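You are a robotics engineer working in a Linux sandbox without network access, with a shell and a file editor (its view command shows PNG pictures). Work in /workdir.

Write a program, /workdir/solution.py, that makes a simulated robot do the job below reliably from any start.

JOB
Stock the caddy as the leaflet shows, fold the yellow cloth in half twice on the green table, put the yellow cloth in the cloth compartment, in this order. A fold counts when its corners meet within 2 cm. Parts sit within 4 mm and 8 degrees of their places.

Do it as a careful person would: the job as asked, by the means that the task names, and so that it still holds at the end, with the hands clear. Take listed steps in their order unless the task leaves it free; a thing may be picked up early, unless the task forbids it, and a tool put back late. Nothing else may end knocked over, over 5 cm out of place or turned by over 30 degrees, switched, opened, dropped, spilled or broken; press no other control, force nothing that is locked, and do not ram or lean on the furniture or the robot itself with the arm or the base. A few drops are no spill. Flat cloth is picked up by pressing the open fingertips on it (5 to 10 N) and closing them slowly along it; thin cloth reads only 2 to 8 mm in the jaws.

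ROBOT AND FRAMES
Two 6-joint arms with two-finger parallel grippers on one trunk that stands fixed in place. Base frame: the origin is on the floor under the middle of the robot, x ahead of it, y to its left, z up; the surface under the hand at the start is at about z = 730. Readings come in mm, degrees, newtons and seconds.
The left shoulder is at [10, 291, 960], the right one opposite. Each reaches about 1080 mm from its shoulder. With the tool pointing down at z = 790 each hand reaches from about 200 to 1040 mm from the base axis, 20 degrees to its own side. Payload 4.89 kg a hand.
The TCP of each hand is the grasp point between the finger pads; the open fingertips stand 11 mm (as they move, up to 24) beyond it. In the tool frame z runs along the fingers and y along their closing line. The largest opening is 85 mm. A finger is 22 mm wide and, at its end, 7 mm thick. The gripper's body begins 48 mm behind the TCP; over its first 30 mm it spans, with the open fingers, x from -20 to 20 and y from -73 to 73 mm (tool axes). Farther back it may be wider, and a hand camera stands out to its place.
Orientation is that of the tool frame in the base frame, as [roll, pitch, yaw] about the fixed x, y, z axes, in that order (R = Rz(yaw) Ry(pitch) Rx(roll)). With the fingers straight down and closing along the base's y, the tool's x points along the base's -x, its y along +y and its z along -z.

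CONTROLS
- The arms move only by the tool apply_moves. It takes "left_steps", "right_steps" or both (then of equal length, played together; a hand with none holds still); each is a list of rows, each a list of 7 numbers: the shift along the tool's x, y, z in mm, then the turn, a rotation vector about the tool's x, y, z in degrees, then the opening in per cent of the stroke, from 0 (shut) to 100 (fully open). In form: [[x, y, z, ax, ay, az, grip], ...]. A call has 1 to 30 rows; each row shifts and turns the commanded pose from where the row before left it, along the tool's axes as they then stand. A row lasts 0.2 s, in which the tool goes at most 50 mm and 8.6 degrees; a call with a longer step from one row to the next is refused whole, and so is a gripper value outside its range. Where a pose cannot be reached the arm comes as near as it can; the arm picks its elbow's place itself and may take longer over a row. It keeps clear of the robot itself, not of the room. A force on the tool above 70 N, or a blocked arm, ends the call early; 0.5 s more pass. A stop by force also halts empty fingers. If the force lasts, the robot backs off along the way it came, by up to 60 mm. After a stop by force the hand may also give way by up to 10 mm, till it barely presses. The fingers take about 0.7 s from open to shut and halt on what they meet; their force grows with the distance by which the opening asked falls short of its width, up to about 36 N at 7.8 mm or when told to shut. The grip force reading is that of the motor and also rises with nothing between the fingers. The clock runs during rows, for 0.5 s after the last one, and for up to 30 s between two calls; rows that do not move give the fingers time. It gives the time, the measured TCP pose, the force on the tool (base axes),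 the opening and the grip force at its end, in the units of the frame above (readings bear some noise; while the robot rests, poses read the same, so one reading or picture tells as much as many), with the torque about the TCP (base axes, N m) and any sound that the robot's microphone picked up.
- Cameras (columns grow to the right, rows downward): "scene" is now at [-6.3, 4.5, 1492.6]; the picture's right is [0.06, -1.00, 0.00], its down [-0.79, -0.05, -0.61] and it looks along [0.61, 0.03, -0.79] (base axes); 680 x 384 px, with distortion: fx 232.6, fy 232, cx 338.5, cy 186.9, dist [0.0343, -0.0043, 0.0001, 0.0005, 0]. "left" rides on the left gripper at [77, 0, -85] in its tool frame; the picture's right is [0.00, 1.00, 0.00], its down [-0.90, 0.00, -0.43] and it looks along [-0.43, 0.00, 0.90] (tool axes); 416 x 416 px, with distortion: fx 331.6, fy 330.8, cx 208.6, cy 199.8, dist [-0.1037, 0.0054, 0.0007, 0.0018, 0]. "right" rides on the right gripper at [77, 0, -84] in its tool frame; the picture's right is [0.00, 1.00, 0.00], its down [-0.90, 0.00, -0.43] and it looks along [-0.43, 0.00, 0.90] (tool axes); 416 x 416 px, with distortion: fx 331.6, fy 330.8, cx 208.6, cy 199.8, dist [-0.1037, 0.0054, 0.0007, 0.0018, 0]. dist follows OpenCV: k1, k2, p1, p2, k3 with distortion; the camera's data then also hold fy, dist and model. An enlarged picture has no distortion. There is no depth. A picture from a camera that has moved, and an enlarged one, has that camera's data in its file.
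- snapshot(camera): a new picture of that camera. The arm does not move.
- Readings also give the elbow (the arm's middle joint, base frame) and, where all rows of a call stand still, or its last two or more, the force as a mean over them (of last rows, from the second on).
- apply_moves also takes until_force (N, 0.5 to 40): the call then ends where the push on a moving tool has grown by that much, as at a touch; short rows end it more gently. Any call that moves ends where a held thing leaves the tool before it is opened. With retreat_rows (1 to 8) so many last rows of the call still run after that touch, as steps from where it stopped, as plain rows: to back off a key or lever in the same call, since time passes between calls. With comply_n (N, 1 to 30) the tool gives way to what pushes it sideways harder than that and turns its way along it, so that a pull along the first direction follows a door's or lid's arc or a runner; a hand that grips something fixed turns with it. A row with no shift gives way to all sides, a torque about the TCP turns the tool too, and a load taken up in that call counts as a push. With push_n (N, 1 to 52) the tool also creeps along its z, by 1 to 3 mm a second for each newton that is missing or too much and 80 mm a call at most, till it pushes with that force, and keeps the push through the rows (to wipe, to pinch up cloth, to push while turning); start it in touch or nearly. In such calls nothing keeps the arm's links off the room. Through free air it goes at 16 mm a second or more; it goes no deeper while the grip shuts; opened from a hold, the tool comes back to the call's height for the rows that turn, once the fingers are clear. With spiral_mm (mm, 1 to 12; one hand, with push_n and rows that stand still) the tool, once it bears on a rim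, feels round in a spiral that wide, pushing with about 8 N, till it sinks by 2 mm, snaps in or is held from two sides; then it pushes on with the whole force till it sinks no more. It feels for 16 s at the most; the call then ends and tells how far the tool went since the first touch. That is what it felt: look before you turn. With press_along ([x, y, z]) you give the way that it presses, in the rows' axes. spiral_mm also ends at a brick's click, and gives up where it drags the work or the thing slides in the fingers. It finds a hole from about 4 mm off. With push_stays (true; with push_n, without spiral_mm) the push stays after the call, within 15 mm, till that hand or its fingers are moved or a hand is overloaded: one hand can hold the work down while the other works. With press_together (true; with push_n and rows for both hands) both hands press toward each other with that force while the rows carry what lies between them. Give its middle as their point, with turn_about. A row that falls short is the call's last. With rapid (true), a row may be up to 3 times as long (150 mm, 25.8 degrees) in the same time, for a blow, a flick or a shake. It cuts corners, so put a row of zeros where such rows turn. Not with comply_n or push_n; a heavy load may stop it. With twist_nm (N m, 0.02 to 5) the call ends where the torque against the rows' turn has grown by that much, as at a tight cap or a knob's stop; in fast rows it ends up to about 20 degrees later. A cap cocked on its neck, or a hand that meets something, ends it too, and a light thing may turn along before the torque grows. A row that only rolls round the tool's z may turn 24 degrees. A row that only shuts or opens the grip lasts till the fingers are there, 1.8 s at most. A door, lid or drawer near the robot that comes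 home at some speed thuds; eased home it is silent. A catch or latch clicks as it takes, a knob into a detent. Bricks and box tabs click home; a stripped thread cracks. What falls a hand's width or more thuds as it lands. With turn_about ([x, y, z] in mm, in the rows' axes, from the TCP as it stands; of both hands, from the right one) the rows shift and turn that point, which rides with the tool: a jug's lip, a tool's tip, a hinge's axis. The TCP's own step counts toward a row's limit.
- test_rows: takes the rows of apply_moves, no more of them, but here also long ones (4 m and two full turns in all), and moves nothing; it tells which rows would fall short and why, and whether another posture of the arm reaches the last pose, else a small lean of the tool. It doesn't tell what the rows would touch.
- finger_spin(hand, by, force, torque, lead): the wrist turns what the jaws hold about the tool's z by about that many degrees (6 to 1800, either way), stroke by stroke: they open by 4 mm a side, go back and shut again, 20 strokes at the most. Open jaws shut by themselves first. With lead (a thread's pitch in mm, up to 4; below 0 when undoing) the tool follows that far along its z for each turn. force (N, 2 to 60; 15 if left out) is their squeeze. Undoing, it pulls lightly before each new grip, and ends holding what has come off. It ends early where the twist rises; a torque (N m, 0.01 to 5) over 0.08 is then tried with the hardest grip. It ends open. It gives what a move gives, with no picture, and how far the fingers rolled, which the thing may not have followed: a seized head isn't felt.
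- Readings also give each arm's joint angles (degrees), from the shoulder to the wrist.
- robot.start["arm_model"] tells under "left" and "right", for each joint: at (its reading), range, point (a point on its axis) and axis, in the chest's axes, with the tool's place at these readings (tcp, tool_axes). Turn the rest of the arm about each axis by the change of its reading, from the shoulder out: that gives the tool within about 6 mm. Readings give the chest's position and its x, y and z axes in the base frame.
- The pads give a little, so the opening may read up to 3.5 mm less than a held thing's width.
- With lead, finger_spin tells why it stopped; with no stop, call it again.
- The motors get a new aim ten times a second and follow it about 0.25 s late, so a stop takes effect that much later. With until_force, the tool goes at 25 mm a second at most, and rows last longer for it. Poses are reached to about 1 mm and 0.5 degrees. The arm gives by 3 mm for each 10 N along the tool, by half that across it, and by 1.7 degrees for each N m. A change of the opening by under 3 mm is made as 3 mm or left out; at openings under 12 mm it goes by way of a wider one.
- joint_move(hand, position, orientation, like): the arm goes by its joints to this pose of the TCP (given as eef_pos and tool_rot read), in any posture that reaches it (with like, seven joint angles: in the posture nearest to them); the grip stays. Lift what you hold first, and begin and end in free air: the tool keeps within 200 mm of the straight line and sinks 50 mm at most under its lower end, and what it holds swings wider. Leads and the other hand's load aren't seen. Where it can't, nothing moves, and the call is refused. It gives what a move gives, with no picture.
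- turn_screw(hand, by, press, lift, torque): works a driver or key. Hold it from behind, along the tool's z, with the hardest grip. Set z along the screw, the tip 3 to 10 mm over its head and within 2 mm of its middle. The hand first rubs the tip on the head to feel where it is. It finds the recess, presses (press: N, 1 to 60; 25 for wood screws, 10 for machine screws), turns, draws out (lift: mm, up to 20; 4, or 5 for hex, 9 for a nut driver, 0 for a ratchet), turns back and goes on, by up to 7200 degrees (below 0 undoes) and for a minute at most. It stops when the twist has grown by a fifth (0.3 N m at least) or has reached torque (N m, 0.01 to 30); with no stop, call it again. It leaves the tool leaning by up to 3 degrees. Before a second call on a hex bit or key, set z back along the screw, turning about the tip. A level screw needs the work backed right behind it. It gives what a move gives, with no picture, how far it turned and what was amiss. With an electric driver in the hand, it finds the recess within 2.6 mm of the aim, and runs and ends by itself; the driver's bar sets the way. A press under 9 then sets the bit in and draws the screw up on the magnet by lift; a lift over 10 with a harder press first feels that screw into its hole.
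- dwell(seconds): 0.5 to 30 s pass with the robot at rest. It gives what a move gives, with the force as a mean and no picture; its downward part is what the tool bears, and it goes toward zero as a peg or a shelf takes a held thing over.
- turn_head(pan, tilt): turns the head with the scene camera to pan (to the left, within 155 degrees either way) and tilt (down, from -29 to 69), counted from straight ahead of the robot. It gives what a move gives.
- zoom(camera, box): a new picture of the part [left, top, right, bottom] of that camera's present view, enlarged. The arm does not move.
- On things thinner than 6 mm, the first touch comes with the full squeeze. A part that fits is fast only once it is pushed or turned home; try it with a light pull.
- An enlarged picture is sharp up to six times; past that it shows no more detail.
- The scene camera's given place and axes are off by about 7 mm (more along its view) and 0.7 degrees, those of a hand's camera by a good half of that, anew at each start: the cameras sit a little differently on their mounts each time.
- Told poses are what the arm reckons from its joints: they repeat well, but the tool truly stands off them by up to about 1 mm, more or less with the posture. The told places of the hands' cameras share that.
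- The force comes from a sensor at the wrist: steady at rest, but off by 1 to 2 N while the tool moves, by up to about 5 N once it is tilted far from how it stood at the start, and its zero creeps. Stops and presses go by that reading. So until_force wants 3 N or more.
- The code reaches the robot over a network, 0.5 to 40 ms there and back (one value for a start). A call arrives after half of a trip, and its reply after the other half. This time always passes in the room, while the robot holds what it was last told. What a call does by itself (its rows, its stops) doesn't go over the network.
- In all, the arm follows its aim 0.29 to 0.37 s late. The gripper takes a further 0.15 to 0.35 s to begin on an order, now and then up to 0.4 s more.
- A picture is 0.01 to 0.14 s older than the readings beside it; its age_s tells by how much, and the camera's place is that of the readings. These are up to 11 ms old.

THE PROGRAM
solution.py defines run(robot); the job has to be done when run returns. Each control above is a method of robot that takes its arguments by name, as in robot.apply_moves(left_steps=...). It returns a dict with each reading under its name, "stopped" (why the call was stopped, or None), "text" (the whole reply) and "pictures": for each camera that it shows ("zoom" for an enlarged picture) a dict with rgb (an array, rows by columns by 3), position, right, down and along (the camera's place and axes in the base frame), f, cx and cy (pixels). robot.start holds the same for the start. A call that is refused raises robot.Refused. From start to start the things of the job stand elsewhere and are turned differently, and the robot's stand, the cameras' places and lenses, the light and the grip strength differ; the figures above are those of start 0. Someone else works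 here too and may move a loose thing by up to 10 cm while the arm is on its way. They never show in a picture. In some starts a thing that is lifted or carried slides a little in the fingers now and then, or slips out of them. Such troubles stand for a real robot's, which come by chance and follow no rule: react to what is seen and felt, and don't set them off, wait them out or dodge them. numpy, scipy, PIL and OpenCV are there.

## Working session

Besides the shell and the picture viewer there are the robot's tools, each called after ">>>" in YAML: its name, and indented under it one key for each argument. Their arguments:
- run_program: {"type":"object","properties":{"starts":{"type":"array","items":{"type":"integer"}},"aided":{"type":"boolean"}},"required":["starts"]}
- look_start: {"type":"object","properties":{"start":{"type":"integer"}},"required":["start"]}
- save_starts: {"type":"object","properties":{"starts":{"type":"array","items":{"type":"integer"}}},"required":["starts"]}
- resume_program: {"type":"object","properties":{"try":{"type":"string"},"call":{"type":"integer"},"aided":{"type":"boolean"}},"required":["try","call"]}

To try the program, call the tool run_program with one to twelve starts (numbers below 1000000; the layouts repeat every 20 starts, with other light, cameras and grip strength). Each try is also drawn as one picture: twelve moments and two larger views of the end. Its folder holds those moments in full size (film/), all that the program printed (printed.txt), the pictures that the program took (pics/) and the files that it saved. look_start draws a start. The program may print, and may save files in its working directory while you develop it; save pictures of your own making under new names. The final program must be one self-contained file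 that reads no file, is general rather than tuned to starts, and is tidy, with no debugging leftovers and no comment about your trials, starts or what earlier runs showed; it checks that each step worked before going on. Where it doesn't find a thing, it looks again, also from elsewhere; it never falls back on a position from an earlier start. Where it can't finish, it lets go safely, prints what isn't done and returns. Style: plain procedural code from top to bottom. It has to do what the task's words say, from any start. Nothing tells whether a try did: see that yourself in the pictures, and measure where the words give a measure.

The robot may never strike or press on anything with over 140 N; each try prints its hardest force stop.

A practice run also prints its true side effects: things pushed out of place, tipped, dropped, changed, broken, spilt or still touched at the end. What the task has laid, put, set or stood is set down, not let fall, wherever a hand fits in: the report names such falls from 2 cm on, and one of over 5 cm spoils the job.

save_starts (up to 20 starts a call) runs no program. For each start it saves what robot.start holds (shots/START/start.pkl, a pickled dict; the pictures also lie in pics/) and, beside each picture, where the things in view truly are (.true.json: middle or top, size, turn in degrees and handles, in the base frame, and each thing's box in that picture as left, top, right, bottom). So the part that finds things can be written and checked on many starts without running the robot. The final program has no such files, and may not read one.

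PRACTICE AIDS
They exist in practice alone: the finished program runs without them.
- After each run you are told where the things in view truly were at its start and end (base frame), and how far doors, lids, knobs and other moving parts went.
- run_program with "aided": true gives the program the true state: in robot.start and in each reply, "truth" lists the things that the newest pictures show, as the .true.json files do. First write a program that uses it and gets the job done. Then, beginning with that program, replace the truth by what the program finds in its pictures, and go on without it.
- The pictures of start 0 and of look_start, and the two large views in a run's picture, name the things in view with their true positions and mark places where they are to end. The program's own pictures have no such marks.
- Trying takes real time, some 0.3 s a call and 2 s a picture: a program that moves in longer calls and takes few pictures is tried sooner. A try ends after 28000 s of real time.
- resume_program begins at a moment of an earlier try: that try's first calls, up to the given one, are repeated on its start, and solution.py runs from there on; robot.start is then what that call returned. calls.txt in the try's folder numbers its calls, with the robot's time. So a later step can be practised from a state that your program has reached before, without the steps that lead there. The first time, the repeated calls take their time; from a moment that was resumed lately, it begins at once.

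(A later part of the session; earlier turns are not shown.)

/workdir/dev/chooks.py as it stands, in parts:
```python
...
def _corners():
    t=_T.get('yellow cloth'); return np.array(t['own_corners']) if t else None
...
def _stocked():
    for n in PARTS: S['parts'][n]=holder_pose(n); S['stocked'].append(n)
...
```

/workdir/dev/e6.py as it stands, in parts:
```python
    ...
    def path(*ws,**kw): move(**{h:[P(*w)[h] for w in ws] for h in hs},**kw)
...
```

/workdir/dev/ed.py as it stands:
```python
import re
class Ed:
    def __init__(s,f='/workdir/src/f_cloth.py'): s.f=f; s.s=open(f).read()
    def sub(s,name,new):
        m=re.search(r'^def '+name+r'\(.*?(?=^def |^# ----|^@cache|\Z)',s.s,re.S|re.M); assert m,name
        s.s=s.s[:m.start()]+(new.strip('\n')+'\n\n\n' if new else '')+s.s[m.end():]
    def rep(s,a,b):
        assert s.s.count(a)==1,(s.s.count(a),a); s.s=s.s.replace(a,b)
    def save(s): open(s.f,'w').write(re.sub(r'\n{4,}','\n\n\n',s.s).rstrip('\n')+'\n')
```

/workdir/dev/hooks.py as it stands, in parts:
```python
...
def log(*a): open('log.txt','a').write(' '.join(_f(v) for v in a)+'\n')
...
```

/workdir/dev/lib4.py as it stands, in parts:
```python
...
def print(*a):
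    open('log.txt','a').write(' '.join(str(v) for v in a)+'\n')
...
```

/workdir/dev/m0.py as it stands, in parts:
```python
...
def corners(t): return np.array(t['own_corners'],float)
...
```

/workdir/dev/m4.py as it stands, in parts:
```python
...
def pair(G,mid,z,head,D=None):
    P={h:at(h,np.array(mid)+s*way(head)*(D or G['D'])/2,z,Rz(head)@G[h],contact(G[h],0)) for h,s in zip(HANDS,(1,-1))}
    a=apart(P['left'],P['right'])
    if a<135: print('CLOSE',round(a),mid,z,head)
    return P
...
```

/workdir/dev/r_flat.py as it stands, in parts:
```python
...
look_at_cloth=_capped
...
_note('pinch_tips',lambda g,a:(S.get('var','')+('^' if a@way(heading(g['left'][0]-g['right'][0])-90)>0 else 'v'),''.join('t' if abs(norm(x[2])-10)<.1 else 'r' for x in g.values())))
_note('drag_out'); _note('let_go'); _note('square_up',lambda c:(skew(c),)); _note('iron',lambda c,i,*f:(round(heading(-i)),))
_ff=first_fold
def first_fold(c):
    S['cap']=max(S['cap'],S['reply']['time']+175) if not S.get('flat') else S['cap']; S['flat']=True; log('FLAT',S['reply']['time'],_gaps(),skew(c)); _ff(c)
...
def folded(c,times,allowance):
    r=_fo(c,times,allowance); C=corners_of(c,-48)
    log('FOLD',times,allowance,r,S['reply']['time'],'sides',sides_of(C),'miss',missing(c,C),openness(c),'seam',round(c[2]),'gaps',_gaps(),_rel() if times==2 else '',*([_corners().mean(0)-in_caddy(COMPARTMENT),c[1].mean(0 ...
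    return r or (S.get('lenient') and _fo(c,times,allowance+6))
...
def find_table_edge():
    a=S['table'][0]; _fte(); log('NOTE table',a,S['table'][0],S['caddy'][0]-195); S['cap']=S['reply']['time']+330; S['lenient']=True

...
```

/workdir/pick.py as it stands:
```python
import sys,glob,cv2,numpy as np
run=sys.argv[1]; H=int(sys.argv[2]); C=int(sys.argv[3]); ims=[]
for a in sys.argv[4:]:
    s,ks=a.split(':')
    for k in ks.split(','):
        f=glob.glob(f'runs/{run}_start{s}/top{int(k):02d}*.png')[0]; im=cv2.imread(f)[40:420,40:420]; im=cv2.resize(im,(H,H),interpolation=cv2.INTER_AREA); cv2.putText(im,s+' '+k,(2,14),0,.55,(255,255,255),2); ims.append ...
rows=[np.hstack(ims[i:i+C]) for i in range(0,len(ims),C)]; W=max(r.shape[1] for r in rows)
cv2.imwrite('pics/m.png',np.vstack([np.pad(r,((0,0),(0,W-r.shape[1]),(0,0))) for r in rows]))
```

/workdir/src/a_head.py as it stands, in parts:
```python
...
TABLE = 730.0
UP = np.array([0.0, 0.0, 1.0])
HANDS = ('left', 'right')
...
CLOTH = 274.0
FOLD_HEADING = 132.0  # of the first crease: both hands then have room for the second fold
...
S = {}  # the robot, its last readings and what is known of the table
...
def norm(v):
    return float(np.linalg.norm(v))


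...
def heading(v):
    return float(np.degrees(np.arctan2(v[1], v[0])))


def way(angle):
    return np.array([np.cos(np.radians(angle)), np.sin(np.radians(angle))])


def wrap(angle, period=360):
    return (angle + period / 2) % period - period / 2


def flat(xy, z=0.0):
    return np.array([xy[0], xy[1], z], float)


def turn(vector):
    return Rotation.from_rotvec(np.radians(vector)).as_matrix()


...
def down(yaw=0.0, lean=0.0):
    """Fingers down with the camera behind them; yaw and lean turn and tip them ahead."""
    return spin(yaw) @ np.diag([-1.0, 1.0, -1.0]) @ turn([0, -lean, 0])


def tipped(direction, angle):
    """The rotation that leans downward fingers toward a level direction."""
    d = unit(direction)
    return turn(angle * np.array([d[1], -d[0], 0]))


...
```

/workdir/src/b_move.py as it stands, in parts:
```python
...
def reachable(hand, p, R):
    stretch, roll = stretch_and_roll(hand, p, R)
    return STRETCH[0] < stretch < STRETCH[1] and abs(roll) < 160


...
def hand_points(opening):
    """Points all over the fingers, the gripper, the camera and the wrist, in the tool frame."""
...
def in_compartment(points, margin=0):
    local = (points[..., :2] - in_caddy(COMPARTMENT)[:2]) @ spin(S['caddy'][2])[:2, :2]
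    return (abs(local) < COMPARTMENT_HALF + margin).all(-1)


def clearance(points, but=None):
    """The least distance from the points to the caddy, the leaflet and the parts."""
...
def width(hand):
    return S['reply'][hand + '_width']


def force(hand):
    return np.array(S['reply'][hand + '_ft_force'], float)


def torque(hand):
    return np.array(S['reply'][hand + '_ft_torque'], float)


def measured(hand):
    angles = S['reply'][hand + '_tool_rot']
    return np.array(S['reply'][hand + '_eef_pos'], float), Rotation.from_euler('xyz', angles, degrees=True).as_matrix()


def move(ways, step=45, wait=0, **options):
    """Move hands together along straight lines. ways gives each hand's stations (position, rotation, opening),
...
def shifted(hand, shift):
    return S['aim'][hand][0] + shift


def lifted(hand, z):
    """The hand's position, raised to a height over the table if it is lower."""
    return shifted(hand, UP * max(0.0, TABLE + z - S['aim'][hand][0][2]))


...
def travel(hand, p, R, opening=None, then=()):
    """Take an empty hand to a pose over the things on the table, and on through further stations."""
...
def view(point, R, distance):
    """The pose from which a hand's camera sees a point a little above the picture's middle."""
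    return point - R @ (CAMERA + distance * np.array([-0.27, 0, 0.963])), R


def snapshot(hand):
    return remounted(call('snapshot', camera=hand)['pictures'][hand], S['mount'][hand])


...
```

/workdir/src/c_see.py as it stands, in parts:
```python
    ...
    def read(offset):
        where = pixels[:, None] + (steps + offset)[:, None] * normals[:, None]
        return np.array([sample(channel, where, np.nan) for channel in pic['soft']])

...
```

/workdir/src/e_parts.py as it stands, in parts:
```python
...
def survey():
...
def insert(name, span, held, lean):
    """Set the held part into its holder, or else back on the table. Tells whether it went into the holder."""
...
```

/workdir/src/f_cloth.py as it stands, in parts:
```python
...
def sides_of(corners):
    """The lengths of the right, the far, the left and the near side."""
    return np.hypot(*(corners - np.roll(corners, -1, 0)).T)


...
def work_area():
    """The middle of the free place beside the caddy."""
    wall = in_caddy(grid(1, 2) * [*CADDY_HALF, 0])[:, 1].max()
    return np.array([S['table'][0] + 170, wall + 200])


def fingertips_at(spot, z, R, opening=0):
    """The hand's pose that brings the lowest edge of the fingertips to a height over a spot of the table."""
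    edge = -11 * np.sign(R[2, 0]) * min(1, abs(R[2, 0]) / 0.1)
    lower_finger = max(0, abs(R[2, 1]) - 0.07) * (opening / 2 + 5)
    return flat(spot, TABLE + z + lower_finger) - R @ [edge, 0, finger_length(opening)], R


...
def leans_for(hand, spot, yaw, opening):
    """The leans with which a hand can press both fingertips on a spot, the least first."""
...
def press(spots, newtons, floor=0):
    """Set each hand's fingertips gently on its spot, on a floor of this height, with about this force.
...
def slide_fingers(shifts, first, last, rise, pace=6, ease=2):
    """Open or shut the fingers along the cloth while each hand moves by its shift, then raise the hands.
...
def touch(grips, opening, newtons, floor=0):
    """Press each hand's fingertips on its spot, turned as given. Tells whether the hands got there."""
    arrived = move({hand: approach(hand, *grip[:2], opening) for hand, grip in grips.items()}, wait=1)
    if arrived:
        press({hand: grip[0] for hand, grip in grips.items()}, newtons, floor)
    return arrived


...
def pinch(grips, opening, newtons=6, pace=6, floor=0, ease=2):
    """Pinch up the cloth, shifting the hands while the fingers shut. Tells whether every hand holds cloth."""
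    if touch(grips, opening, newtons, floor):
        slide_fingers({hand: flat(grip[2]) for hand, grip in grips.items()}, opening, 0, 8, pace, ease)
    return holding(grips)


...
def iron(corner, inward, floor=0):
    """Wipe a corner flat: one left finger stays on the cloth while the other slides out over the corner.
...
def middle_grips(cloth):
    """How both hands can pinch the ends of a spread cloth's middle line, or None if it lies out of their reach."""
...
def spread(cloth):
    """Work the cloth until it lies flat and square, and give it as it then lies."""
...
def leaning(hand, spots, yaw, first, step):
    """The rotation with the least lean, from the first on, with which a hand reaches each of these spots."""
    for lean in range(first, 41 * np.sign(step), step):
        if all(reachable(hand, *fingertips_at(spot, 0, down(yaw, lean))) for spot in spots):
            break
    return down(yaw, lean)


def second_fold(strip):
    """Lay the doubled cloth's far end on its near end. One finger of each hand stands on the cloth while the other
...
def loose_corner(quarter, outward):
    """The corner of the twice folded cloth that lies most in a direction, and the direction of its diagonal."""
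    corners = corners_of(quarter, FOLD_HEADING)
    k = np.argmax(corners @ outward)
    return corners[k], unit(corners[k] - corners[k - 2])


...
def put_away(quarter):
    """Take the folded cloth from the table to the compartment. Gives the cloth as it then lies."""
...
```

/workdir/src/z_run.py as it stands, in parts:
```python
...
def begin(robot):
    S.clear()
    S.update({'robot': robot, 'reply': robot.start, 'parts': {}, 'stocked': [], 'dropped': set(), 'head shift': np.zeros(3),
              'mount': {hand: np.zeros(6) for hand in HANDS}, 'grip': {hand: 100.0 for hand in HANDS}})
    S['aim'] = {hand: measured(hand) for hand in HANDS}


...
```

```bash
cd /workdir && python3 - <<'E'
import re,glob,numpy as np
for d in sorted(glob.glob('runs/071_*')):
    L=open(d+'/log.txt').read().split('\n')
    for i,l in enumerate(L):
        if l.startswith('FLAT'):
            j=next(k for k in range(i,len(L)) if L[k].startswith('FOLD'))
            seg=L[i:j]; C=[np.array(list(map(int,re.findall(r'-?\d+',x)))).reshape(4,3) for x in seg if x.startswith('   C')]
            k=next(n for n,x in enumerate(seg) if x.startswith('PINCH'))
            nC=sum(x.startswith('   C') for x in seg[:k])
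            a,b=C[0],C[nC-1]; m=a.mean(0)
            o=[int(np.argmax((a[:,:2]-m[:2])@v)) for v in ([-1,-1],[1,-1],[1,1],[-1,1])]
            ax=(a[o[1]]+a[o[2]]-a[o[0]]-a[o[3]])[:2]; ax=ax/np.linalg.norm(ax); ay=np.array([-ax[1],ax[0]])
            dd=(b-a)[o][:,:2]
            f=C[-1][o]; al=np.array([np.cos(np.radians(132)),np.sin(np.radians(132))]); ac=np.array([al[1],-al[0]])
            r=lambda v:'(%3d %3d %3d)'%(v[:2]@al,v[:2]@ac,v[2])
            print(d[-3:],L[i-1][-2:],'z',a[o,2],'dx',(dd@ax).round().astype(int),'dy',(dd@ay).round().astype(int),[x for x in seg if x.startswith('PRESS')][0][22:],'|',re.findall(r'\] (\S+)',seg[k]),'R',r(f[1]-f[0]),'L',r(f[2]-f[3]))
E
python3 pick.py 071 230 8 113:3,4,5,6,8,10,11,13 115:4,5,6,7,9,11,17,18 108:6,7,9,16,17,21,22,23 118:13,14 112:13,14 119:22,23 106:6,7 117:10,11,12,13 111:14,15,16 103:14
```

```text
101 38 z [ 1 15 12  2] dx [ 15 -16 -18  14] dy [-1  0  4 -2]  -0.10 0.73) (r 0.01 0.49) | ['1.9', '2.2'] R (  5  -4  14) L (  8  -3  12)
103 38 z [ 1 10 12  1] dx [ 16 -17 -17  15] dy [-1  0  1  0]  0.04 0.17) (r 0.01 0.37) | ['2.1', '2.1'] R ( -3   0   1) L ( -1   0   3)
106 44 z [ 4  8 11  1] dx [ 11 -17 -28  27] dy [9 1 5 9]  -0.05 -0.06) (r 0.02 -0.07) | ['1.9', '2.4'] R (-11  -5   9) L (-12   7  13)
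106 38 z [13  5 10  1] dx [ 19 -15 -16  14] dy [-4 -2  2 -5]  0.07 0.06) (r -0.11 0.63) | ['2.4', '2.4'] R (  3  -7   3) L ( -2  -2   6)
109 44 z [ 1 11 12  7] dx [ 16 -14 -17  17] dy [1 2 4 0]  -0.03 0.67) (r 0.01 0.68) | ['2.4', '2.4'] R (  1  -4  12) L (  4  -6  13)
109 38 z [ 8 13 13  3] dx [ 15 -17 -16  14] dy [ 0  0  2 -1]  -0.00 0.61) (r -0.09 0.36) | ['2.4', '2.4'] R (  2  -5  19) L (  8  -6  14)
111 38 z [ 2 10  9  9] dx [ 15 -19 -15  16] dy [ 1 -4  2  1]  -0.04 0.55) (r 0.01 0.50) | ['2.5', '2.5'] R (  0   0   9) L (  0  -4  14)
112 44 z [11  1 14  6] dx [ 14 -18 -16  15] dy [ 2 -2 -1 -1]  0.11 1.08) (r -0.07 0.08) | ['2.4', '2.0'] R ( -2   0   2) L ( -1 -11  22)
115 38 z [13 10 11 13] dx [ 18 -13 -16  17] dy [-2  1  2  0]  -0.02 0.48) (r -0.00 0.11) | ['2.0', '2.0'] R ( -1  26   7) L (  0  27   9)
117 44 z [ 1 13 12  1] dx [ 13 -18 -14  16] dy [ 2 -1  1  1]  -0.05 0.36) (r 0.01 0.54) | ['1.9', '1.9'] R (  0  -9  12) L (  6  -6   8)
118 44 z [14 12 13  7] dx [ 15 -17 -19  15] dy [ 0  0  2 -2]  0.05 0.59) (r 0.08 0.33) | ['2.2', '2.2'] R (  4  18  16) L (  8 -19  26)
119 44 z [ 7  8 13  1] dx [ 16 -17 -17  15] dy [-1 -1  5 -1]  -0.03 0.26) (r 0.02 0.54) | ['2.0', '2.0'] R (  1  -5  18) L (  0   0   2)
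```

View /workdir/pics/m.png

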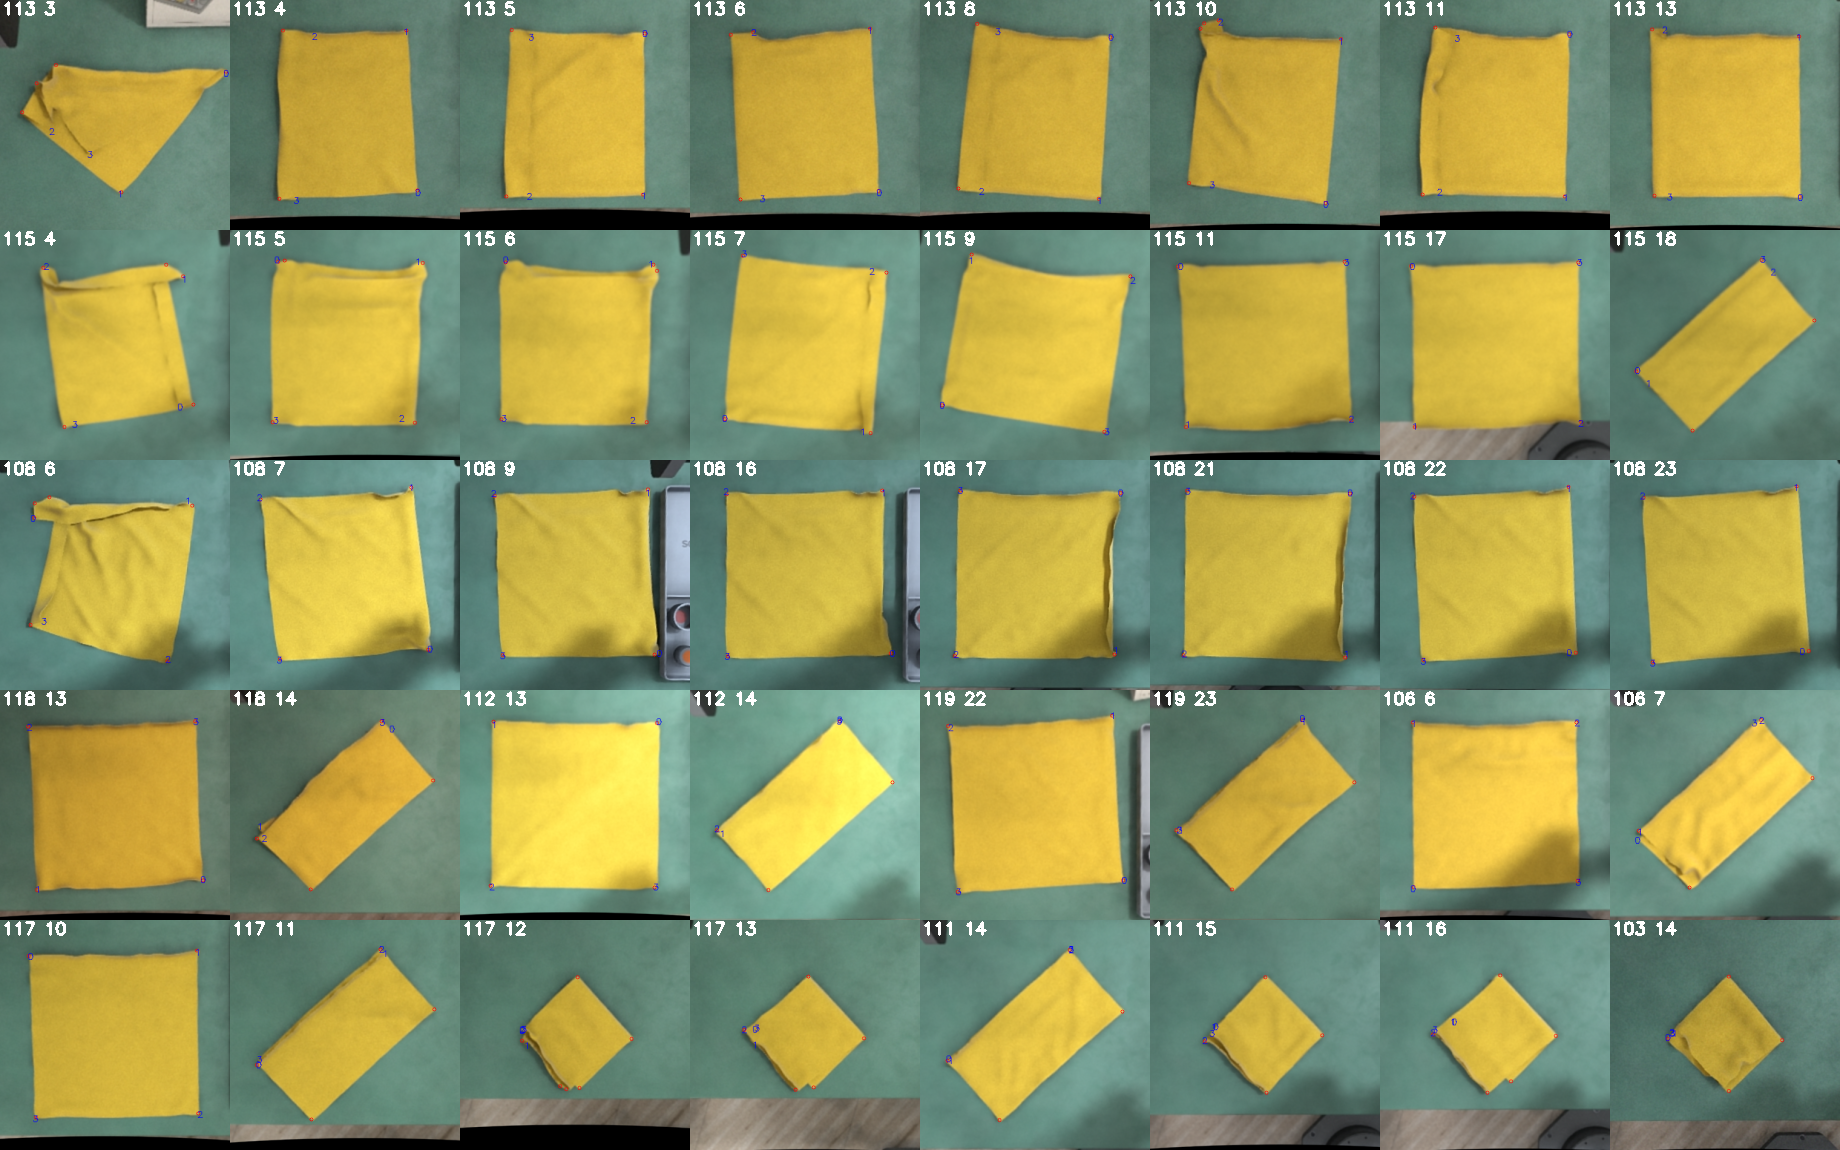

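```bash
cd /workdir && cat seam.py; cat rel.py; python3 rel.py 071 | cut -c1-170
```

```text
import sys,glob,pickle,numpy as np,cv2
exec(open('rel.py').read().split('for r in sys')[0])
ims=[]
for r in sys.argv[1:]:
  for d in sorted(glob.glob(f'runs/{r}_*')):
    try: L=pickle.load(open(d+'/looks.pkl','rb'))
    except: continue
    for k,(who,o,O,tab,cad,n) in enumerate(L):
        c=full(o)
        if O is None or not .225<openness(c)<.28: continue
        C=corners_of(c,-48)
        if abs(sides_of(C)-137).max()>12 or missing(c,C).max()>14 or (c[0][:,0].min()<tab[0]-15): continue
        g=max(norm(a-b) for a in O for b in O)
        im=cv2.imread(glob.glob(f'{d}/top{k+1:02d}_*.png')[0])[130:330,130:330]
        ov=((im==(255,0,0)).all(-1)|(im==(0,0,255)).all(-1)).astype(np.uint8); im=cv2.inpaint(im,ov,2,cv2.INPAINT_TELEA)
        m=c[1].mean(0).round(); px=np.c_[100-(o[:,1]-m[1]),100-(o[:,0]-m[0])]
        mask=cv2.fillPoly(np.zeros((200,200),np.uint8),[px.round().astype(np.int32)],1); D=cv2.distanceTransform(mask,cv2.DIST_L2,5)
        Lm=np.log(cv2.GaussianBlur(im[...,2].astype(np.float32),(0,0),0.8)+5)
        bh=cv2.morphologyEx(Lm,cv2.MORPH_GRADIENT,np.ones((3,3)))
        out=[]
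        for t in (.07,.10,.14):
            s=np.sort(D[bh>t]); out.append(int(s[-6]))
        print(d[5:].replace('_start',' '),k+1,'g%3d'%g,out,'top',(O[np.argmax(O[:,2])][:2]-O[np.argmin(O[:,2])][:2]).round())
        v=im.copy(); v[(bh>.10)&(D>4)]=(255,0,0); cv2.putText(v,f'{d[-2:]} {k+1} g{g:.0f} {out[1]}',(2,12),0,.45,(255,255,255),1); ims.append(v)
ims+=[ims[0]*0]*(-len(ims)%8); cv2.imwrite('pics/m.png',np.vstack([np.hstack(ims[i:i+8]) for i in range(0,len(ims),8)]))
import sys,glob,pickle,numpy as np
exec(open('src/a_head.py').read()); exec(open('src/f_cloth.py').read().split('# ---------------------------------------------------------------- handling')[0])
import cv2
def full(o):
    m=o.min(0)-2; im=np.zeros((int(np.ptp(o[:,0]))+6,int(np.ptp(o[:,1]))+6),np.uint8)
    cv2.fillPoly(im,[np.round(o-m).astype(np.int32)[:,::-1]],1); return o.astype(float),np.argwhere(im)+m
for r in sys.argv[1:]:
  for d in sorted(glob.glob(f'runs/{r}_*')):
    try: L=pickle.load(open(d+'/looks.pkl','rb'))
    except: continue
    for k,(who,o,O,tab,cad,n) in enumerate(L):
        c=full(o)
        if O is None or not .2<openness(c)<.31: continue
        g=max(norm(a-b) for a in O for b in O)
        if g>45: continue
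        C=corners_of(c,-48); i=np.argmin(np.hypot(*(C-O.mean(0)[:2]).T)); out=unit(C[i]-C[i-2]); a,b=way(heading(out)+45),way(heading(out)-45)
        P=O[np.argsort(O[:,2])]
        print(d[5:].replace('_start',' '),k+1,who[:6],'g%2d'%g,'sides',np.roll(sides_of(C),-i).round().astype(int),'miss',np.roll(missing(c,C),-i).round().astype(int),'op%.3f'%openness(c),*['(%3d %3d %2d)'%((p[:2]-C[i])@a,(p[:2]-C[i])@b,p[2]-730) for p in P])
071 101 7 run g27 sides [139 136 137 139] miss [5 2 1 2] op0.255 ( -6  -6  1) (-11  -1  8) (  2  -5  8) (-21  -1 20)
071 101 8 run g20 sides [140 137 137 140] miss [4 2 2 1] op0.256 ( -6  -6  1) (-10   0  5) (  1  -4  6) (-16   0 15)
071 101 9 put_aw g22 sides [141 137 135 141] miss [5 2 1 1] op0.258 ( -8  -7 -4) (-12  -1  4) (  0  -5  4) (-17   0 15)
071 101 10 put_aw g19 sides [134 128 135 150] miss [8 1 4 4] op0.250 (-15  -8  7) (-14   0 10) (  0  -3 10) (-17   0 20)
071 103 14 run g14 sides [138 124 140 149] miss [5 1 0 4] op0.253 ( -3  -1  2) (-15   0  4) (-13  -1  6) (-16  -4  9)
071 103 15 run g15 sides [141 124 137 152] miss [6 0 2 2] op0.256 ( -4  -1  1) (-17  -1  3) (-15  -2  5) (-19   0  6)
071 106 16 run g22 sides [140 133 136 137] miss [3 2 2 1] op0.250 (  2  -5  4) (  3  -5  7) (  0 -11 19) ( -6  -1 24)
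071 106 17 run g16 sides [143 132 135 136] miss [2 3 1 0] op0.250 (  0  -7  4) (  1  -7  5) (  2 -11 14) ( -1  -1 19)
071 106 18 put_aw g19 sides [141 133 135 138] miss [4 2 2 1] op0.252 ( -1  -2  0) (  0  -2  1) (  0  -6 14) ( -5   0 19)
071 109 7 run g25 sides [136 135 138 137] miss [0 2 2 3] op0.251 ( -1   0  1) ( -6  -6  4) (  4   0  5) (-16 -12 12)
071 109 8 run g25 sides [135 135 138 137] miss [1 2 2 4] op0.250 ( -2   0  1) (  2   0  2) (  0  -2  3) (-14 -16  8)
071 109 15 run g23 sides [141 133 137 141] miss [4 1 1 3] op0.256 ( -6  -4  1) (  2  -3  4) ( -8  -1  5) (-17  -2 16)
071 109 16 run g18 sides [141 133 137 141] miss [5 1 0 3] op0.256 ( -7  -5  1) (  2  -5  4) ( -7  -1  4) (-10  -3 17)
071 109 17 put_aw g21 sides [142 134 136 143] miss [6 1 1 3] op0.258 ( -8  -5 -3) (  0  -5  1) ( -8  -2  2) (-13  -2 17)
071 109 18 put_aw g18 sides [141 130 138 145] miss [7 2 7 3] op0.256 (-10  -2  7) (  2  -5 10) ( -5  -1 10) (-12  -1 20)
071 111 15 run g31 sides [135 141 136 141] miss [-3  4  2  3] op0.257 (-20   1  2) (-18   3  3) (  8  -1 14) ( -8  -1 19)
071 111 16 run g40 sides [139 153 141 143] miss [-2  6  5  0] op0.277 (-32 -10  1) (-31  -8  1) (  5   0 11) (  0   1 16)
071 112 15 run g29 sides [143 134 136 134] miss [4 2 2 1] op0.251 (  0  -7  1) (  0  -8  9) ( -3  -5 21) (-16  -5 25)
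071 112 16 run g22 sides [147 132 136 137] miss [6 2 1 2] op0.255 ( -1 -11  1) (  0 -10  7) ( -3  -7 17) (-11  -4 20)
071 112 17 put_aw g25 sides [141 136 136 137] miss [3 1 1 2] op0.254 (  0  -6 -4) (  0  -5  6) ( -2  -2 16) (-12  -5 18)
071 112 18 put_aw g28 sides [138 136 138 135] miss [3 3 5 3] op0.251 ( -3   0  7) (  0  -4 14) (-25 -12 21) ( -4   0 23)
071 115 19 run g35 sides [136 130 136 136] miss [2 1 1 4] op0.242 ( -2 -28  1) ( -2   0  5) ( -2  -1 17) (-10 -30 19)
071 115 20 run g33 sides [137 131 136 133] miss [3 1 3 0] op0.241 ( -5 -28  1) ( -5   1  4) ( -3   0 13) (-13  -4 23)
071 115 21 put_aw g32 sides [138 130 135 133] miss [5 1 2 1] op0.242 ( -4 -30  0) ( -4  -1  3) ( -2  -2 13) (-13 -10 23)
071 115 22 put_aw g27 sides [133 133 135 137] miss [5 3 4 2] op0.242 ( -9 -23  7) ( -8   1 11) ( -6   0 21) (-17  -8 27)
071 117 12 run g29 sides [135 144 140 133] miss [ 5 13  1  3] op0.251 (  7 -25  3) ( -6  -1  4) ( -3  -1  6) ( -3   0 15)
071 117 13 run g31 sides [141 149 140 138] miss [-2 12  4  1] op0.269 (  5 -27  1) (-15  -8  2) (-11  -8  3) (  2   2  8)
071 118 15 run g41 sides [139 137 138 138] miss [1 4 3 2] op0.255 (-12   1  5) (  0   0 10) ( -7 -12 20) (-14 -36 21)
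071 118 16 run g34 sides [137 136 139 133] miss [1 1 3 1] op0.250 (-12   1  1) (  2   0  5) (  0  -7 11) ( -4 -23 22)
071 118 17 put_aw g36 sides [138 137 138 135] miss [2 3 2 2] op0.253 (-13   0 -2) (  1  -1  5) (  0  -9 12) ( -6 -26 22)
071 118 18 put_aw g40 sides [137 134 142 134] miss [0 4 5 6] op0.250 (-17   6  7) (  0   4 12) (  0  -4 18) ( -4 -26 26)
071 119 24 run g13 sides [141 134 137 134] miss [6 0 2 2] op0.250 ( -2  -5 10) ( -1  -5 12) ( -4  -3 14) ( -6  -6 23)
071 119 25 run g 9 sides [142 135 137 134] miss [3 0 3 2] op0.251 ( -1  -4  9) ( -1  -4 10) ( -3  -2 11) ( -2  -3 18)
071 119 26 put_aw g10 sides [142 134 136 135] miss [4 1 1 2] op0.252 ( -1  -7  9) ( -2  -6 10) ( -3  -3 11) ( -4  -4 19)
071 119 27 put_aw g 8 sides [140 135 135 135] miss [2 3 6 2] op0.249 ( -2  -3 14) (  0  -3 16) ( -2   0 19) ( -4   0 22)
```

```bash
cd /workdir && for s in 117 111 103; do echo == $s; awk '/^FOLD 1/,/^FOLD 2 0/' runs/071_start$s/log.txt | grep -v "TEXT\|snap\|look_down\|LOOK\|press:" | cut -c1-170 | awk '!(/^   C/ && $0==p){print} /^   C/{p=$0}' | head -30; done
```

```text
== 117
FOLD 1 1 True 326.4 sides [272.7 133.9 277.4 137.2] miss [1.44 -1.19 0.44 2.2] 0.50 seam 12 gaps (279 15 272 12 279 272) 
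#148 333.0 appl touch:1313 (l [815.7 280.2 771.6] F [0.30 -0.10 0.60] w 50.4 gf 0) (r [740.3 214.1 772.7] F [0.10 0.20 -0.10] w 50.4 gf 0)
   C ((649 486 15) (833 277 21) (840 283 9) (658 485 7))
   C ((654 484 15) (802 275 26) (846 285 9) (661 484 8))
   C ((655 484 15) (803 272 22) (847 285 9) (661 484 8))
   C ((655 484 15) (805 271 20) (847 285 9) (661 484 8))
   C ((655 484 15) (805 271 19) (847 285 9) (661 484 8))
PRESS second_fold run 4 (l 0.20 0.00) (r -0.22 0.00)
#153 341.6 appl slide_fingers:1300 (l [799.3 297.7 755.5] F [1.40 -2.9 13.0] w 5.5 gf 23) (r [724.2 230.1 757.3] F [3.6 -2.5 8.1] w 10.8 gf 33)
   C ((662 483 15) (792 295 17) (819 312 7) (667 483 8))
#154 345.8 appl carry_cloth:1354 (l [662.1 452.5 764.5] F [0.70 -0.80 0.80] w 3.1 gf 37) (r [590.7 382.9 767.6] F [0.60 0.00 -0.50] w 10.8 gf 32)
   C ((661 486 12) (658 447 25) (685 464 17) (665 483 8))
#155 349.1 appl unroll:1360 (l [635.6 483.1 763.9] F [0.30 -0.50 0.10] w 18.0 gf 0) (r [564.0 411.4 767.7] F [0.30 0.30 0.00] w 17.6 gf 0)
   C ((664 489 4) (639 481 1) (665 489 13) (666 487 3))
#156 350.3 appl unroll:1362 (l [635.6 482.7 859.1] F [-0.30 0.20 0.00] w 18.0 gf 0) (r [564.0 411.4 860.2] F [-0.30 0.20 -0.40] w 17.6 gf 0)
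   C ((664 489 6) (639 481 3) (665 489 15) (666 486 4))
FOLD 2 8 True 355.4 sides [143.7 139.8 132.8 135.2] miss [12.5 1.46 3.3 4.6] 0.25 seam 13 gaps (26 30 11 4 9 27) ((6 3 -1) (-20 -5 -4) (6 3 8) (8 0 -3))
NOTE iron 98
#159 359.7 appl touch:1313 (l [669.5 429.7 772.6] F [0.10 -0.40 0.20] w 28.1 gf 0)
   C ((664 489 6) (639 481 3) (665 489 14) (666 486 4))
   C ((664 489 6) (639 481 3) (666 489 15) (666 486 4))
   C ((664 489 4) (639 481 3) (665 490 13) (666 487 3))
   C ((664 489 4) (639 481 3) (665 490 12) (666 487 2))
PRESS iron w 4 (l -0.03 0.00)
#164 367.4 appl slide_fingers:1300 (l [667.3 456.9 814.0] F [0.20 0.00 0.00] w 84.5 gf 0)
   C ((664 493 3) (638 493 1) (663 511 8) (666 490 2))
FOLD 2 0 False 370.1 sides [149.1 140.2 138.4 141.4] miss [12.0 4.2 1.02 -1.6] 0.27 seam 9 gaps (26 32 22 4 19 28) ((6 -4 0) (-20 -4 -2) (5 14 4) (8 -7 -2))
== 111
FOLD 1 1 True 391.9 sides [270.6 134.0 271.3 132.3] miss [-0.39 -0.91 0.05 -0.79] 0.49 seam 4 gaps (15 270 9 271 271 271) 
#155 398.3 appl touch:1313 (l [650.9 229.1 772.0] F [-0.60 0.50 1.10] w 50.4 gf 0) (r [575.9 162.9 772.5] F [-0.30 1.00 -1.6] w 50.4 gf 0)
   C ((497 433 5) (494 430 19) (677 231 15) (678 231 6))
   C ((497 433 5) (494 430 19) (675 231 18) (678 231 6))
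   C ((497 433 5) (494 430 19) (675 231 19) (678 231 6))
   C ((497 433 5) (494 430 19) (675 231 19) (679 231 5))
PRESS second_fold run 4 (l 0.23 0.00) (r -0.30 0.00)
#160 406.5 appl slide_fingers:1300 (l [635.5 245.6 755.1] F [1.20 -3.2 15.6] w 2.9 gf 22) (r [559.3 179.6 756.3] F [3.7 -2.3 6.8] w 4.4 gf 5)
   C ((500 433 6) (500 429 20) (651 260 17) (650 260 5))
#161 410.8 appl carry_cloth:1354 (l [501.0 395.4 763.7] F [-0.90 1.8 1.30] w 2.5 gf 22) (r [423.7 329.6 767.1] F [0.30 0.70 -2.3] w 4.0 gf 4)
   C ((498 434 3) (499 435 10) (519 407 26) (520 404 14))
#162 414.1 appl unroll:1360 (l [473.3 425.1 763.3] F [-0.90 0.10 0.60] w 18.4 gf 0) (r [396.7 358.3 767.0] F [-0.60 0.40 -1.6] w 18.1 gf 0)
   C ((494 438 2) (494 440 6) (488 434 30) (490 431 18))
#163 415.4 appl unroll:1362 (l [472.9 425.5 858.2] F [-0.60 0.40 0.10] w 18.4 gf 0) (r [396.9 358.7 859.2] F [-0.40 1.00 -2.0] w 18.1 gf 0)
   C ((494 438 2) (494 441 3) (471 456 14) (483 444 19))
FOLD 2 8 True 420.5 sides [141.1 136.0 140.6 135.1] miss [4.1 1.8 3.2 -3.4] 0.26 seam 13 gaps (3 30 18 21 32 20) ((8 -7 -8) (8 -4 -6) (-14 11 4) (-2 -1 10))
NOTE iron 103
#166 424.9 appl touch:1313 (l [491.0 389.4 771.5] F [-0.40 0.60 0.50] w 27.6 gf 0)
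   C ((494 438 2) (494 441 3) (470 456 14) (485 441 21))
   C ((494 438 1) (494 441 1) (470 456 14) (485 441 21))
   C ((494 438 1) (494 441 2) (470 456 14) (486 440 21))
PRESS iron w 4 (l -0.04 0.00)
#171 432.8 appl slide_fingers:1300 (l [485.4 416.5 813.9] F [-0.80 0.50 0.20] w 84.0 gf 0)
   C ((493 443 1) (493 445 1) (475 478 11) (480 475 16))
FOLD 2 0 False 435.5 sides [152.7 140.7 143.1 139.0] miss [6.2 4.7 0.12 -2.2] 0.28 seam 6 gaps (2 39 8 38 41 36) ((8 -17 -6) (8 -15 -6) (-10 18 4) (-5 15 9))
== 103
FOLD 1 1 True 317.4 sides [271.0 134.8 277.4 135.9] miss [0.75 -0.05 -0.12 -0.67] 0.50 seam 4 gaps (4 277 3 279 280 275) 
#142 323.9 appl touch:1313 (l [754.6 176.5 769.6] F [0.30 0.20 0.20] w 49.9 gf 0) (r [677.8 114.5 773.6] F [0.30 -1.6 -2.5] w 50.4 gf 0)
   C ((781 175 13) (779 178 12) (594 384 12) (595 383 15))
PRESS second_fold run 4 (l 0.29 0.00) (r -0.29 0.00)
#147 332.0 appl slide_fingers:1300 (l [738.4 194.0 755.3] F [-0.20 -4.7 11.6] w 4.4 gf 4) (r [662.8 130.6 757.0] F [5.9 -2.1 8.3] w 6.0 gf 10)
   C ((748 203 11) (750 203 11) (594 384 12) (595 383 15))
#148 336.3 appl carry_cloth:1354 (l [604.2 350.0 766.7] F [-1.10 0.20 0.60] w 2.3 gf 24) (r [530.4 281.7 768.5] F [2.1 -1.9 0.70] w 1.6 gf 24)
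   C ((616 356 25) (618 357 23) (598 387 7) (595 386 11))
#149 339.6 appl unroll:1360 (l [577.0 379.6 766.3] F [0.20 0.10 -0.20] w 18.5 gf 0) (r [504.2 310.5 767.8] F [0.70 -2.0 -2.6] w 17.7 gf 0)
   C ((586 396 1) (592 383 9) (595 389 3) (593 389 6))
#150 340.9 appl unroll:1362 (l [576.8 379.5 861.6] F [0.10 0.20 0.10] w 18.5 gf 0) (r [504.1 310.5 860.8] F [0.60 -1.9 -2.5] w 17.9 gf 0)
   C ((586 396 2) (593 385 9) (595 389 4) (593 389 6))
FOLD 2 8 True 346.0 sides [123.8 140.4 149.4 137.6] miss [1.22 0.23 4.2 5.1] 0.25 seam 23 gaps (15 7 3 11 12 5) ((-6 6 -3) (1 -5 4) (3 -1 -1) (1 -1 1))
NOTE iron 101
#153 350.6 appl touch:1313 (l [596.1 338.6 774.9] F [-0.10 0.30 -0.10] w 28.3 gf 0)
   C ((586 397 2) (594 386 8) (595 389 3) (593 389 6))
   C ((586 397 2) (594 386 8) (595 389 2) (594 389 6))
   C ((586 397 1) (594 386 8) (595 389 2) (594 390 5))
PRESS iron w 4 (l -0.04 0.00)
#158 358.7 appl slide_fingers:1300 (l [591.4 365.8 813.7] F [-0.30 0.80 -0.40] w 84.0 gf 0)
   C ((587 402 1) (599 393 6) (596 393 3) (594 394 5))
FOLD 2 0 False 361.4 sides [124.4 137.0 152.1 140.7] miss [0.25 1.7 2.5 6.4] 0.26 seam 20 gaps (16 4 3 11 13 5) ((-7 6 -3) (5 -2 2) (2 -2 -1) (0 -2 1))
```

```bash
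cd /workdir && cat > /tmp/e2.py <<'E'
import sys; sys.path.insert(0,'dev')
from ed import Ed
e=Ed()
e.sub('press','''def press(spots, newtons, floor, evenly):
    """Set each hand's fingertips gently on its spot, on a floor of this height, with about this force.
    To press evenly, the hands rock till both their fingers bear alike."""
    free = {hand: (force(hand)[2], torque(hand)) for hand in spots}
    heights = {hand: floor + np.array([4.5, 2, 1.3 - newtons / 3.3]) for hand in spots}
    turned = {hand: S['aim'][hand][1] for hand in spots}
    axes = {hand: np.cross(R[:, 1], UP) * evenly for hand, R in turned.items()}
    for hand in spots:
        S['aim'][hand] = (measured(hand)[0], turned[hand])
    for attempt in range(5):
        move({hand: [fingertips_at(spot, z, turned[hand], width(hand)) for z in heights[hand]] for hand, spot in spots.items()},
             step=10, wait=1)
        lack = {hand: newtons - force(hand)[2] + free[hand][0] for hand in spots}
        lopsided = {hand: (torque(hand) - free[hand][1]) @ axes[hand] for hand in spots}
        if max(map(abs, lack.values())) < 2 and max(map(abs, lopsided.values())) < 0.06:
            break
        heights = {hand: heights[hand][-1:] - np.clip(lack[hand] / 3.3, -3, 3) for hand in spots}
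        turned = {hand: turn(3 * np.clip(lopsided[hand], -0.2, 0.2) * axes[hand]) @ turned[hand] for hand in spots}
''')
e.rep('def touch(grips, opening, newtons, floor=0):','def touch(grips, opening, newtons, floor=0, evenly=False):')
e.rep('for hand, grip in grips.items()}, newtons, floor)','for hand, grip in grips.items()}, newtons, floor, evenly)')
e.rep('def pinch(grips, opening, newtons=6, pace=6, floor=0, ease=2):','def pinch(grips, opening, newtons=6, pace=6, floor=0, ease=2, evenly=False):')
e.rep('if touch(grips, opening, newtons, floor):','if touch(grips, opening, newtons, floor, evenly):')
e.rep("pinch(middle_grips(cloth), S.get('op', 44), 9)","pinch(middle_grips(cloth), 38, 9, evenly=True)")
e.sub('iron','''def iron(corner, inward):
    """Wipe a corner flat: one left finger stays on the cloth while the other slides out over the corner."""
    spot = corner + 63 * inward
    options = [(abs(lean) + abs(wrap(yaw - 30)) / 30, down(yaw, lean)) for yaw in heading(inward) + np.array([90, -90])
               for lean in leans_for('left', spot, yaw, 28) if lean in leans_for('left', spot - 28 * inward, yaw, 84)]
    if options and touch({'left': (spot, min(options, key=lambda option: option[0])[1])}, 28, 6):
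        slide_fingers({'left': -28 * flat(inward)}, 28, 84, 70, 8)
''')
e.rep('''        short = max(0, 264 - norm(corners[pair[0]] - corners[pair[1]]))
        yield short / 9 +''','''        short = max(0, min(sides_of(corners).max(), CLOTH) - 5 - norm(corners[pair[0]] - corners[pair[1]]))
        yield min(short / 4, 6) +''')
e.rep('''# ---------------------------------------------------------------- putting the cloth away''','''def wipe_corners(quarter):
    """Hold the twice folded cloth down with the right hand while the left one wipes its loose corners flat."""
    corner, outward = loose_corner(quarter, way(FOLD_HEADING - 45))
    along = way(heading(outward) + 8)
    spots = {'left': corner - 55 * along, 'right': corner - 140 * outward}
    turned = {'left': leaning('left', [spots['left'], corner], heading(along) - 180, 6, 6),
              'right': leaning('right', [spots['right']], heading(outward) - 25, 32, 4)}
    if touch({hand: (spots[hand], turned[hand]) for hand in HANDS}, 12, 4, 6):
        wipe = [(shifted('left', flat(x * along, z)),) for x, z in ((0, 0), (45, 0), (75, -3))]
        move({'left': wipe, 'right': [(shifted('right', -3 * UP),)] * 3}, step=7)
    move({hand: [(lifted(hand, 110),)] for hand in HANDS})


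# ---------------------------------------------------------------- putting the cloth away''')
e.rep('''        corner, outward = loose_corner(cloth, way(FOLD_HEADING - 45))
        iron(corner, way(heading(outward) + 191), 6)
''','''        wipe_corners(cloth)
''')
e.save()
E
python3 /tmp/e2.py; cat > dev/r_cyc.py <<'E'

def _side(point,z):
    R=tipped(way(-90),40)@down(0,0)
    for lean in (0,10,20):
        p,A=view(flat(point,TABLE+z),tipped(way(-90),40)@down(0,lean),270)
        if reachable('left',p,A) and clearance(p+hand_points(85)@A.T)>15:
            travel('left',p,A,85); pic=snapshot('left'); _SD.append(({k:v for k,v in pic.items() if k in('rgb','position','right','down','along','f','fy','cx','cy','dist')},point,z,_corners(),_K[0])); _pk.dump(_SD,open('side.pkl','wb')); return
_SD=[]
def run(robot):
    begin(robot)
    survey(); _stocked()
    find_table_edge(); S['cap']=400
    try:
        cloth=look_at_cloth()
        for k in range(9):
            c=spread(cloth); S['cap']=S['reply']['time']+190
            first_fold(c)
            cloth = look_at_cloth(work_area(), 4)
            if folded(cloth, 1, 1):
                second_fold(cloth)
                cloth = look_at_cloth(work_area() + [-20, 90], 8)
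                if folded(cloth, 2, 12):
                    wipe_corners(cloth)
                    cloth = look_at_cloth(cloth[1].mean(0), 8)
                    _side(loose_corner(cloth,way(87))[0]-[0,20],6)
                    if folded(cloth, 2, 0):
                        cloth = put_away(cloth)
                        folded(cloth, 2, 1)
                        if in_compartment(cloth[1].mean(0)): _side(loose_corner(cloth,way(45))[0]-[14,14],12)
            if S['reply']['time']>300: break
            S['cap']=400
    except RuntimeError as e: print(e)
E
grep -n "iron\|def run\|def " dev/syn.py | head -20; sed -i "s/_note('iron',lambda c,i,\*f/_note('wipe_corners'); _note('iron',lambda c,i,*f/" dev/r_flat.py; cat dev/syn.py
```

```text
4:def poly(c,w,h,a):
9:def setup(L):
15:    def f(**kw):
27:def step(tag,f):
38:    for k in range(4): c=corners_of(C)[k]; step(f'iron{k}',lambda:iron(c,unit(C[1].mean(0)-c)))
43:    q=poly(cr+68*way(42)+68*way(132),137,137,132); c,o=loose_corner(q,way(87)); step('ironq',lambda:iron(c,way(heading(o)+191),6)); look(q[1].mean(0))
import sys; sys.path.insert(0,'/workdir/dev'); from mock import *
os.makedirs('/tmp/mock',exist_ok=True); os.chdir('/tmp/mock'); G={}; exec(open('/workdir/solution.py').read(),G); globals().update({k:v for k,v in G.items() if k[:2]!='__'})
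CAD={0:(603,-140),1:(653,-90),2:(603,-90),5:(703,-40),8:(553,-190),9:(753,-140),10:(703,-190),11:(553,-40),13:(753,10),15:(553,10),16:(653,-40),18:(753,-40)}
def poly(c,w,h,a):
    P=np.array([[-w,-h],[w,-h],[w,h],[-w,h]])/2; P=P@spin(a)[:2,:2].T+c
    o=np.vstack([np.linspace(p,q,int(norm(p-q)),endpoint=False) for p,q in zip(P,np.roll(P,-1,0))])
    g=np.stack(np.meshgrid(np.arange(-w/2,w/2),np.arange(-h/2,h/2)),-1).reshape(-1,2)@spin(a)[:2,:2].T+c
    return o,g,0
def setup(L):
    global m,worst
    m=Mock(L,[]); begin(m); c=CAD[L]; lf={'centre':np.array([c[0]+244,c[1]+110])}; ang=0
    S.update(caddy=np.array([*c,0.]),table=(c[0]-195,c[1]-394,c[1]+730),leaflet=(flat(lf['centre'][:2]-way(ang)*50,730),ang))
    for n in PARTS: S['parts'][n]=holder_pose(n); S['stocked'].append(n)
    am=m.apply_moves
    def f(**kw):
        n=max(len(v) for k,v in kw.items() if 'steps' in k)
        for i in range(n):
            r=am(**{k:v[i:i+1] for k,v in kw.items() if 'steps' in k}); sr=[stretch_and_roll(h,*m.P[h]) for h in HANDS]; a,b=(arm_line(h,*m.P[h]) for h in HANDS)
            for h in HANDS:
                r[h+'_ft_force']=[0,0,max(0,733-(m.P[h][0]+hand_points(int(r[h+'_width']))@m.P[h][1].T)[:,2].min())*3]
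                if r[h+'_width']<=2: r[h+'_width']=3
            pts=[m.P[h][0]+hand_points(int(r[h+'_width']))@m.P[h][1].T for h in HANDS]
            worst[:]=[min(worst[0],np.linalg.norm(a[:,None]-b,axis=2).min()),min(worst[1],min(a for a,b in sr)),max(worst[2],max(a for a,b in sr)),max(worst[3],max(abs(b) for a,b in sr)),min(worst[4],min(clearance(p) for p in pts))]
        return r
    m.apply_moves=f; G['snapshot']=lambda h:None; worst=[999,999,0,0,999]
    move({hand: [(PARKED[hand], down(), 85)] for hand in HANDS}, wait=1)
def step(tag,f):
    worst[:]=[999,999,0,0,999]; r=f(); a,s0,s1,ro,cl=worst
    bad=[f'{k}{int(v)}' for k,v,b in (('A',a,a<125),('near',s0,s0<172),('far',s1,s1>806),('roll',ro,ro>165),('C',cl,cl<8)) if b]
    if worst[0]==999: bad=['none']
    if bad: print(tag,*bad,end=' | ')
    return r
if __name__=='__main__':
  for L in map(int,sys.argv[1:]) if sys.argv[1:] else CAD:
    setup(L); W=work_area(); print('\n',L,end=': '); look=lambda p=W:step('look',lambda:look_down(p,490))
    look(W-[60,0]); end=lay_ends()[1]; C=poly(end-[94,0],274,274,0); look(W+[22,10])
    pl=best_edge(C,[end+[40,120],end+[40,-120]]); print('dir',pl[1].round(),end=' '); step('edge',lambda:stretch_edge(*pl)); look()
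    for k in range(4): c=corners_of(C)[k]; step(f'iron{k}',lambda:iron(c,unit(C[1].mean(0)-c)))
    for s in (1,-1):
        look(); K=tuple(x+np.outer(x[:,0]-C[1].mean(0)[0],[0,s*.04]) for x in C[:2]); step(f'sq{s}',lambda:square_up(K))
    look(); step('f1',lambda:first_fold(C)); look()
    cr=W-[62 if L in(13,17,18) else 22,0]; st=poly(cr+68*way(42),274,137,132); step('f2',lambda:second_fold(st)); look(W+[-20,90])
    q=poly(cr+68*way(42)+68*way(132),137,137,132); c,o=loose_corner(q,way(87)); step('ironq',lambda:iron(c,way(heading(o)+191),6)); look(q[1].mean(0))
    step('lookc',lambda:look_down(in_caddy([-30,0,0]),330)); step('park',lambda:park('right')); g=step('slide',lambda:slide_to_edge(q,way(87))); look(g+[40,0])
    le=scoop_lean(g[1]); print('dy',int(g[1]-q[1].mean(0)[1]),'lean',le,end=' '); tip=np.array([S['table'][0]-33,g[1]]); step('scoop',lambda:scoop(tip,le)); step('lay',lambda:lay_in_compartment(tip+[33,0],160,le))
    step('lookc',lambda:look_down(in_caddy([-30,0,0]),330)); look(in_caddy(COMPARTMENT)[:2]); step('clear',clear_hands)
```

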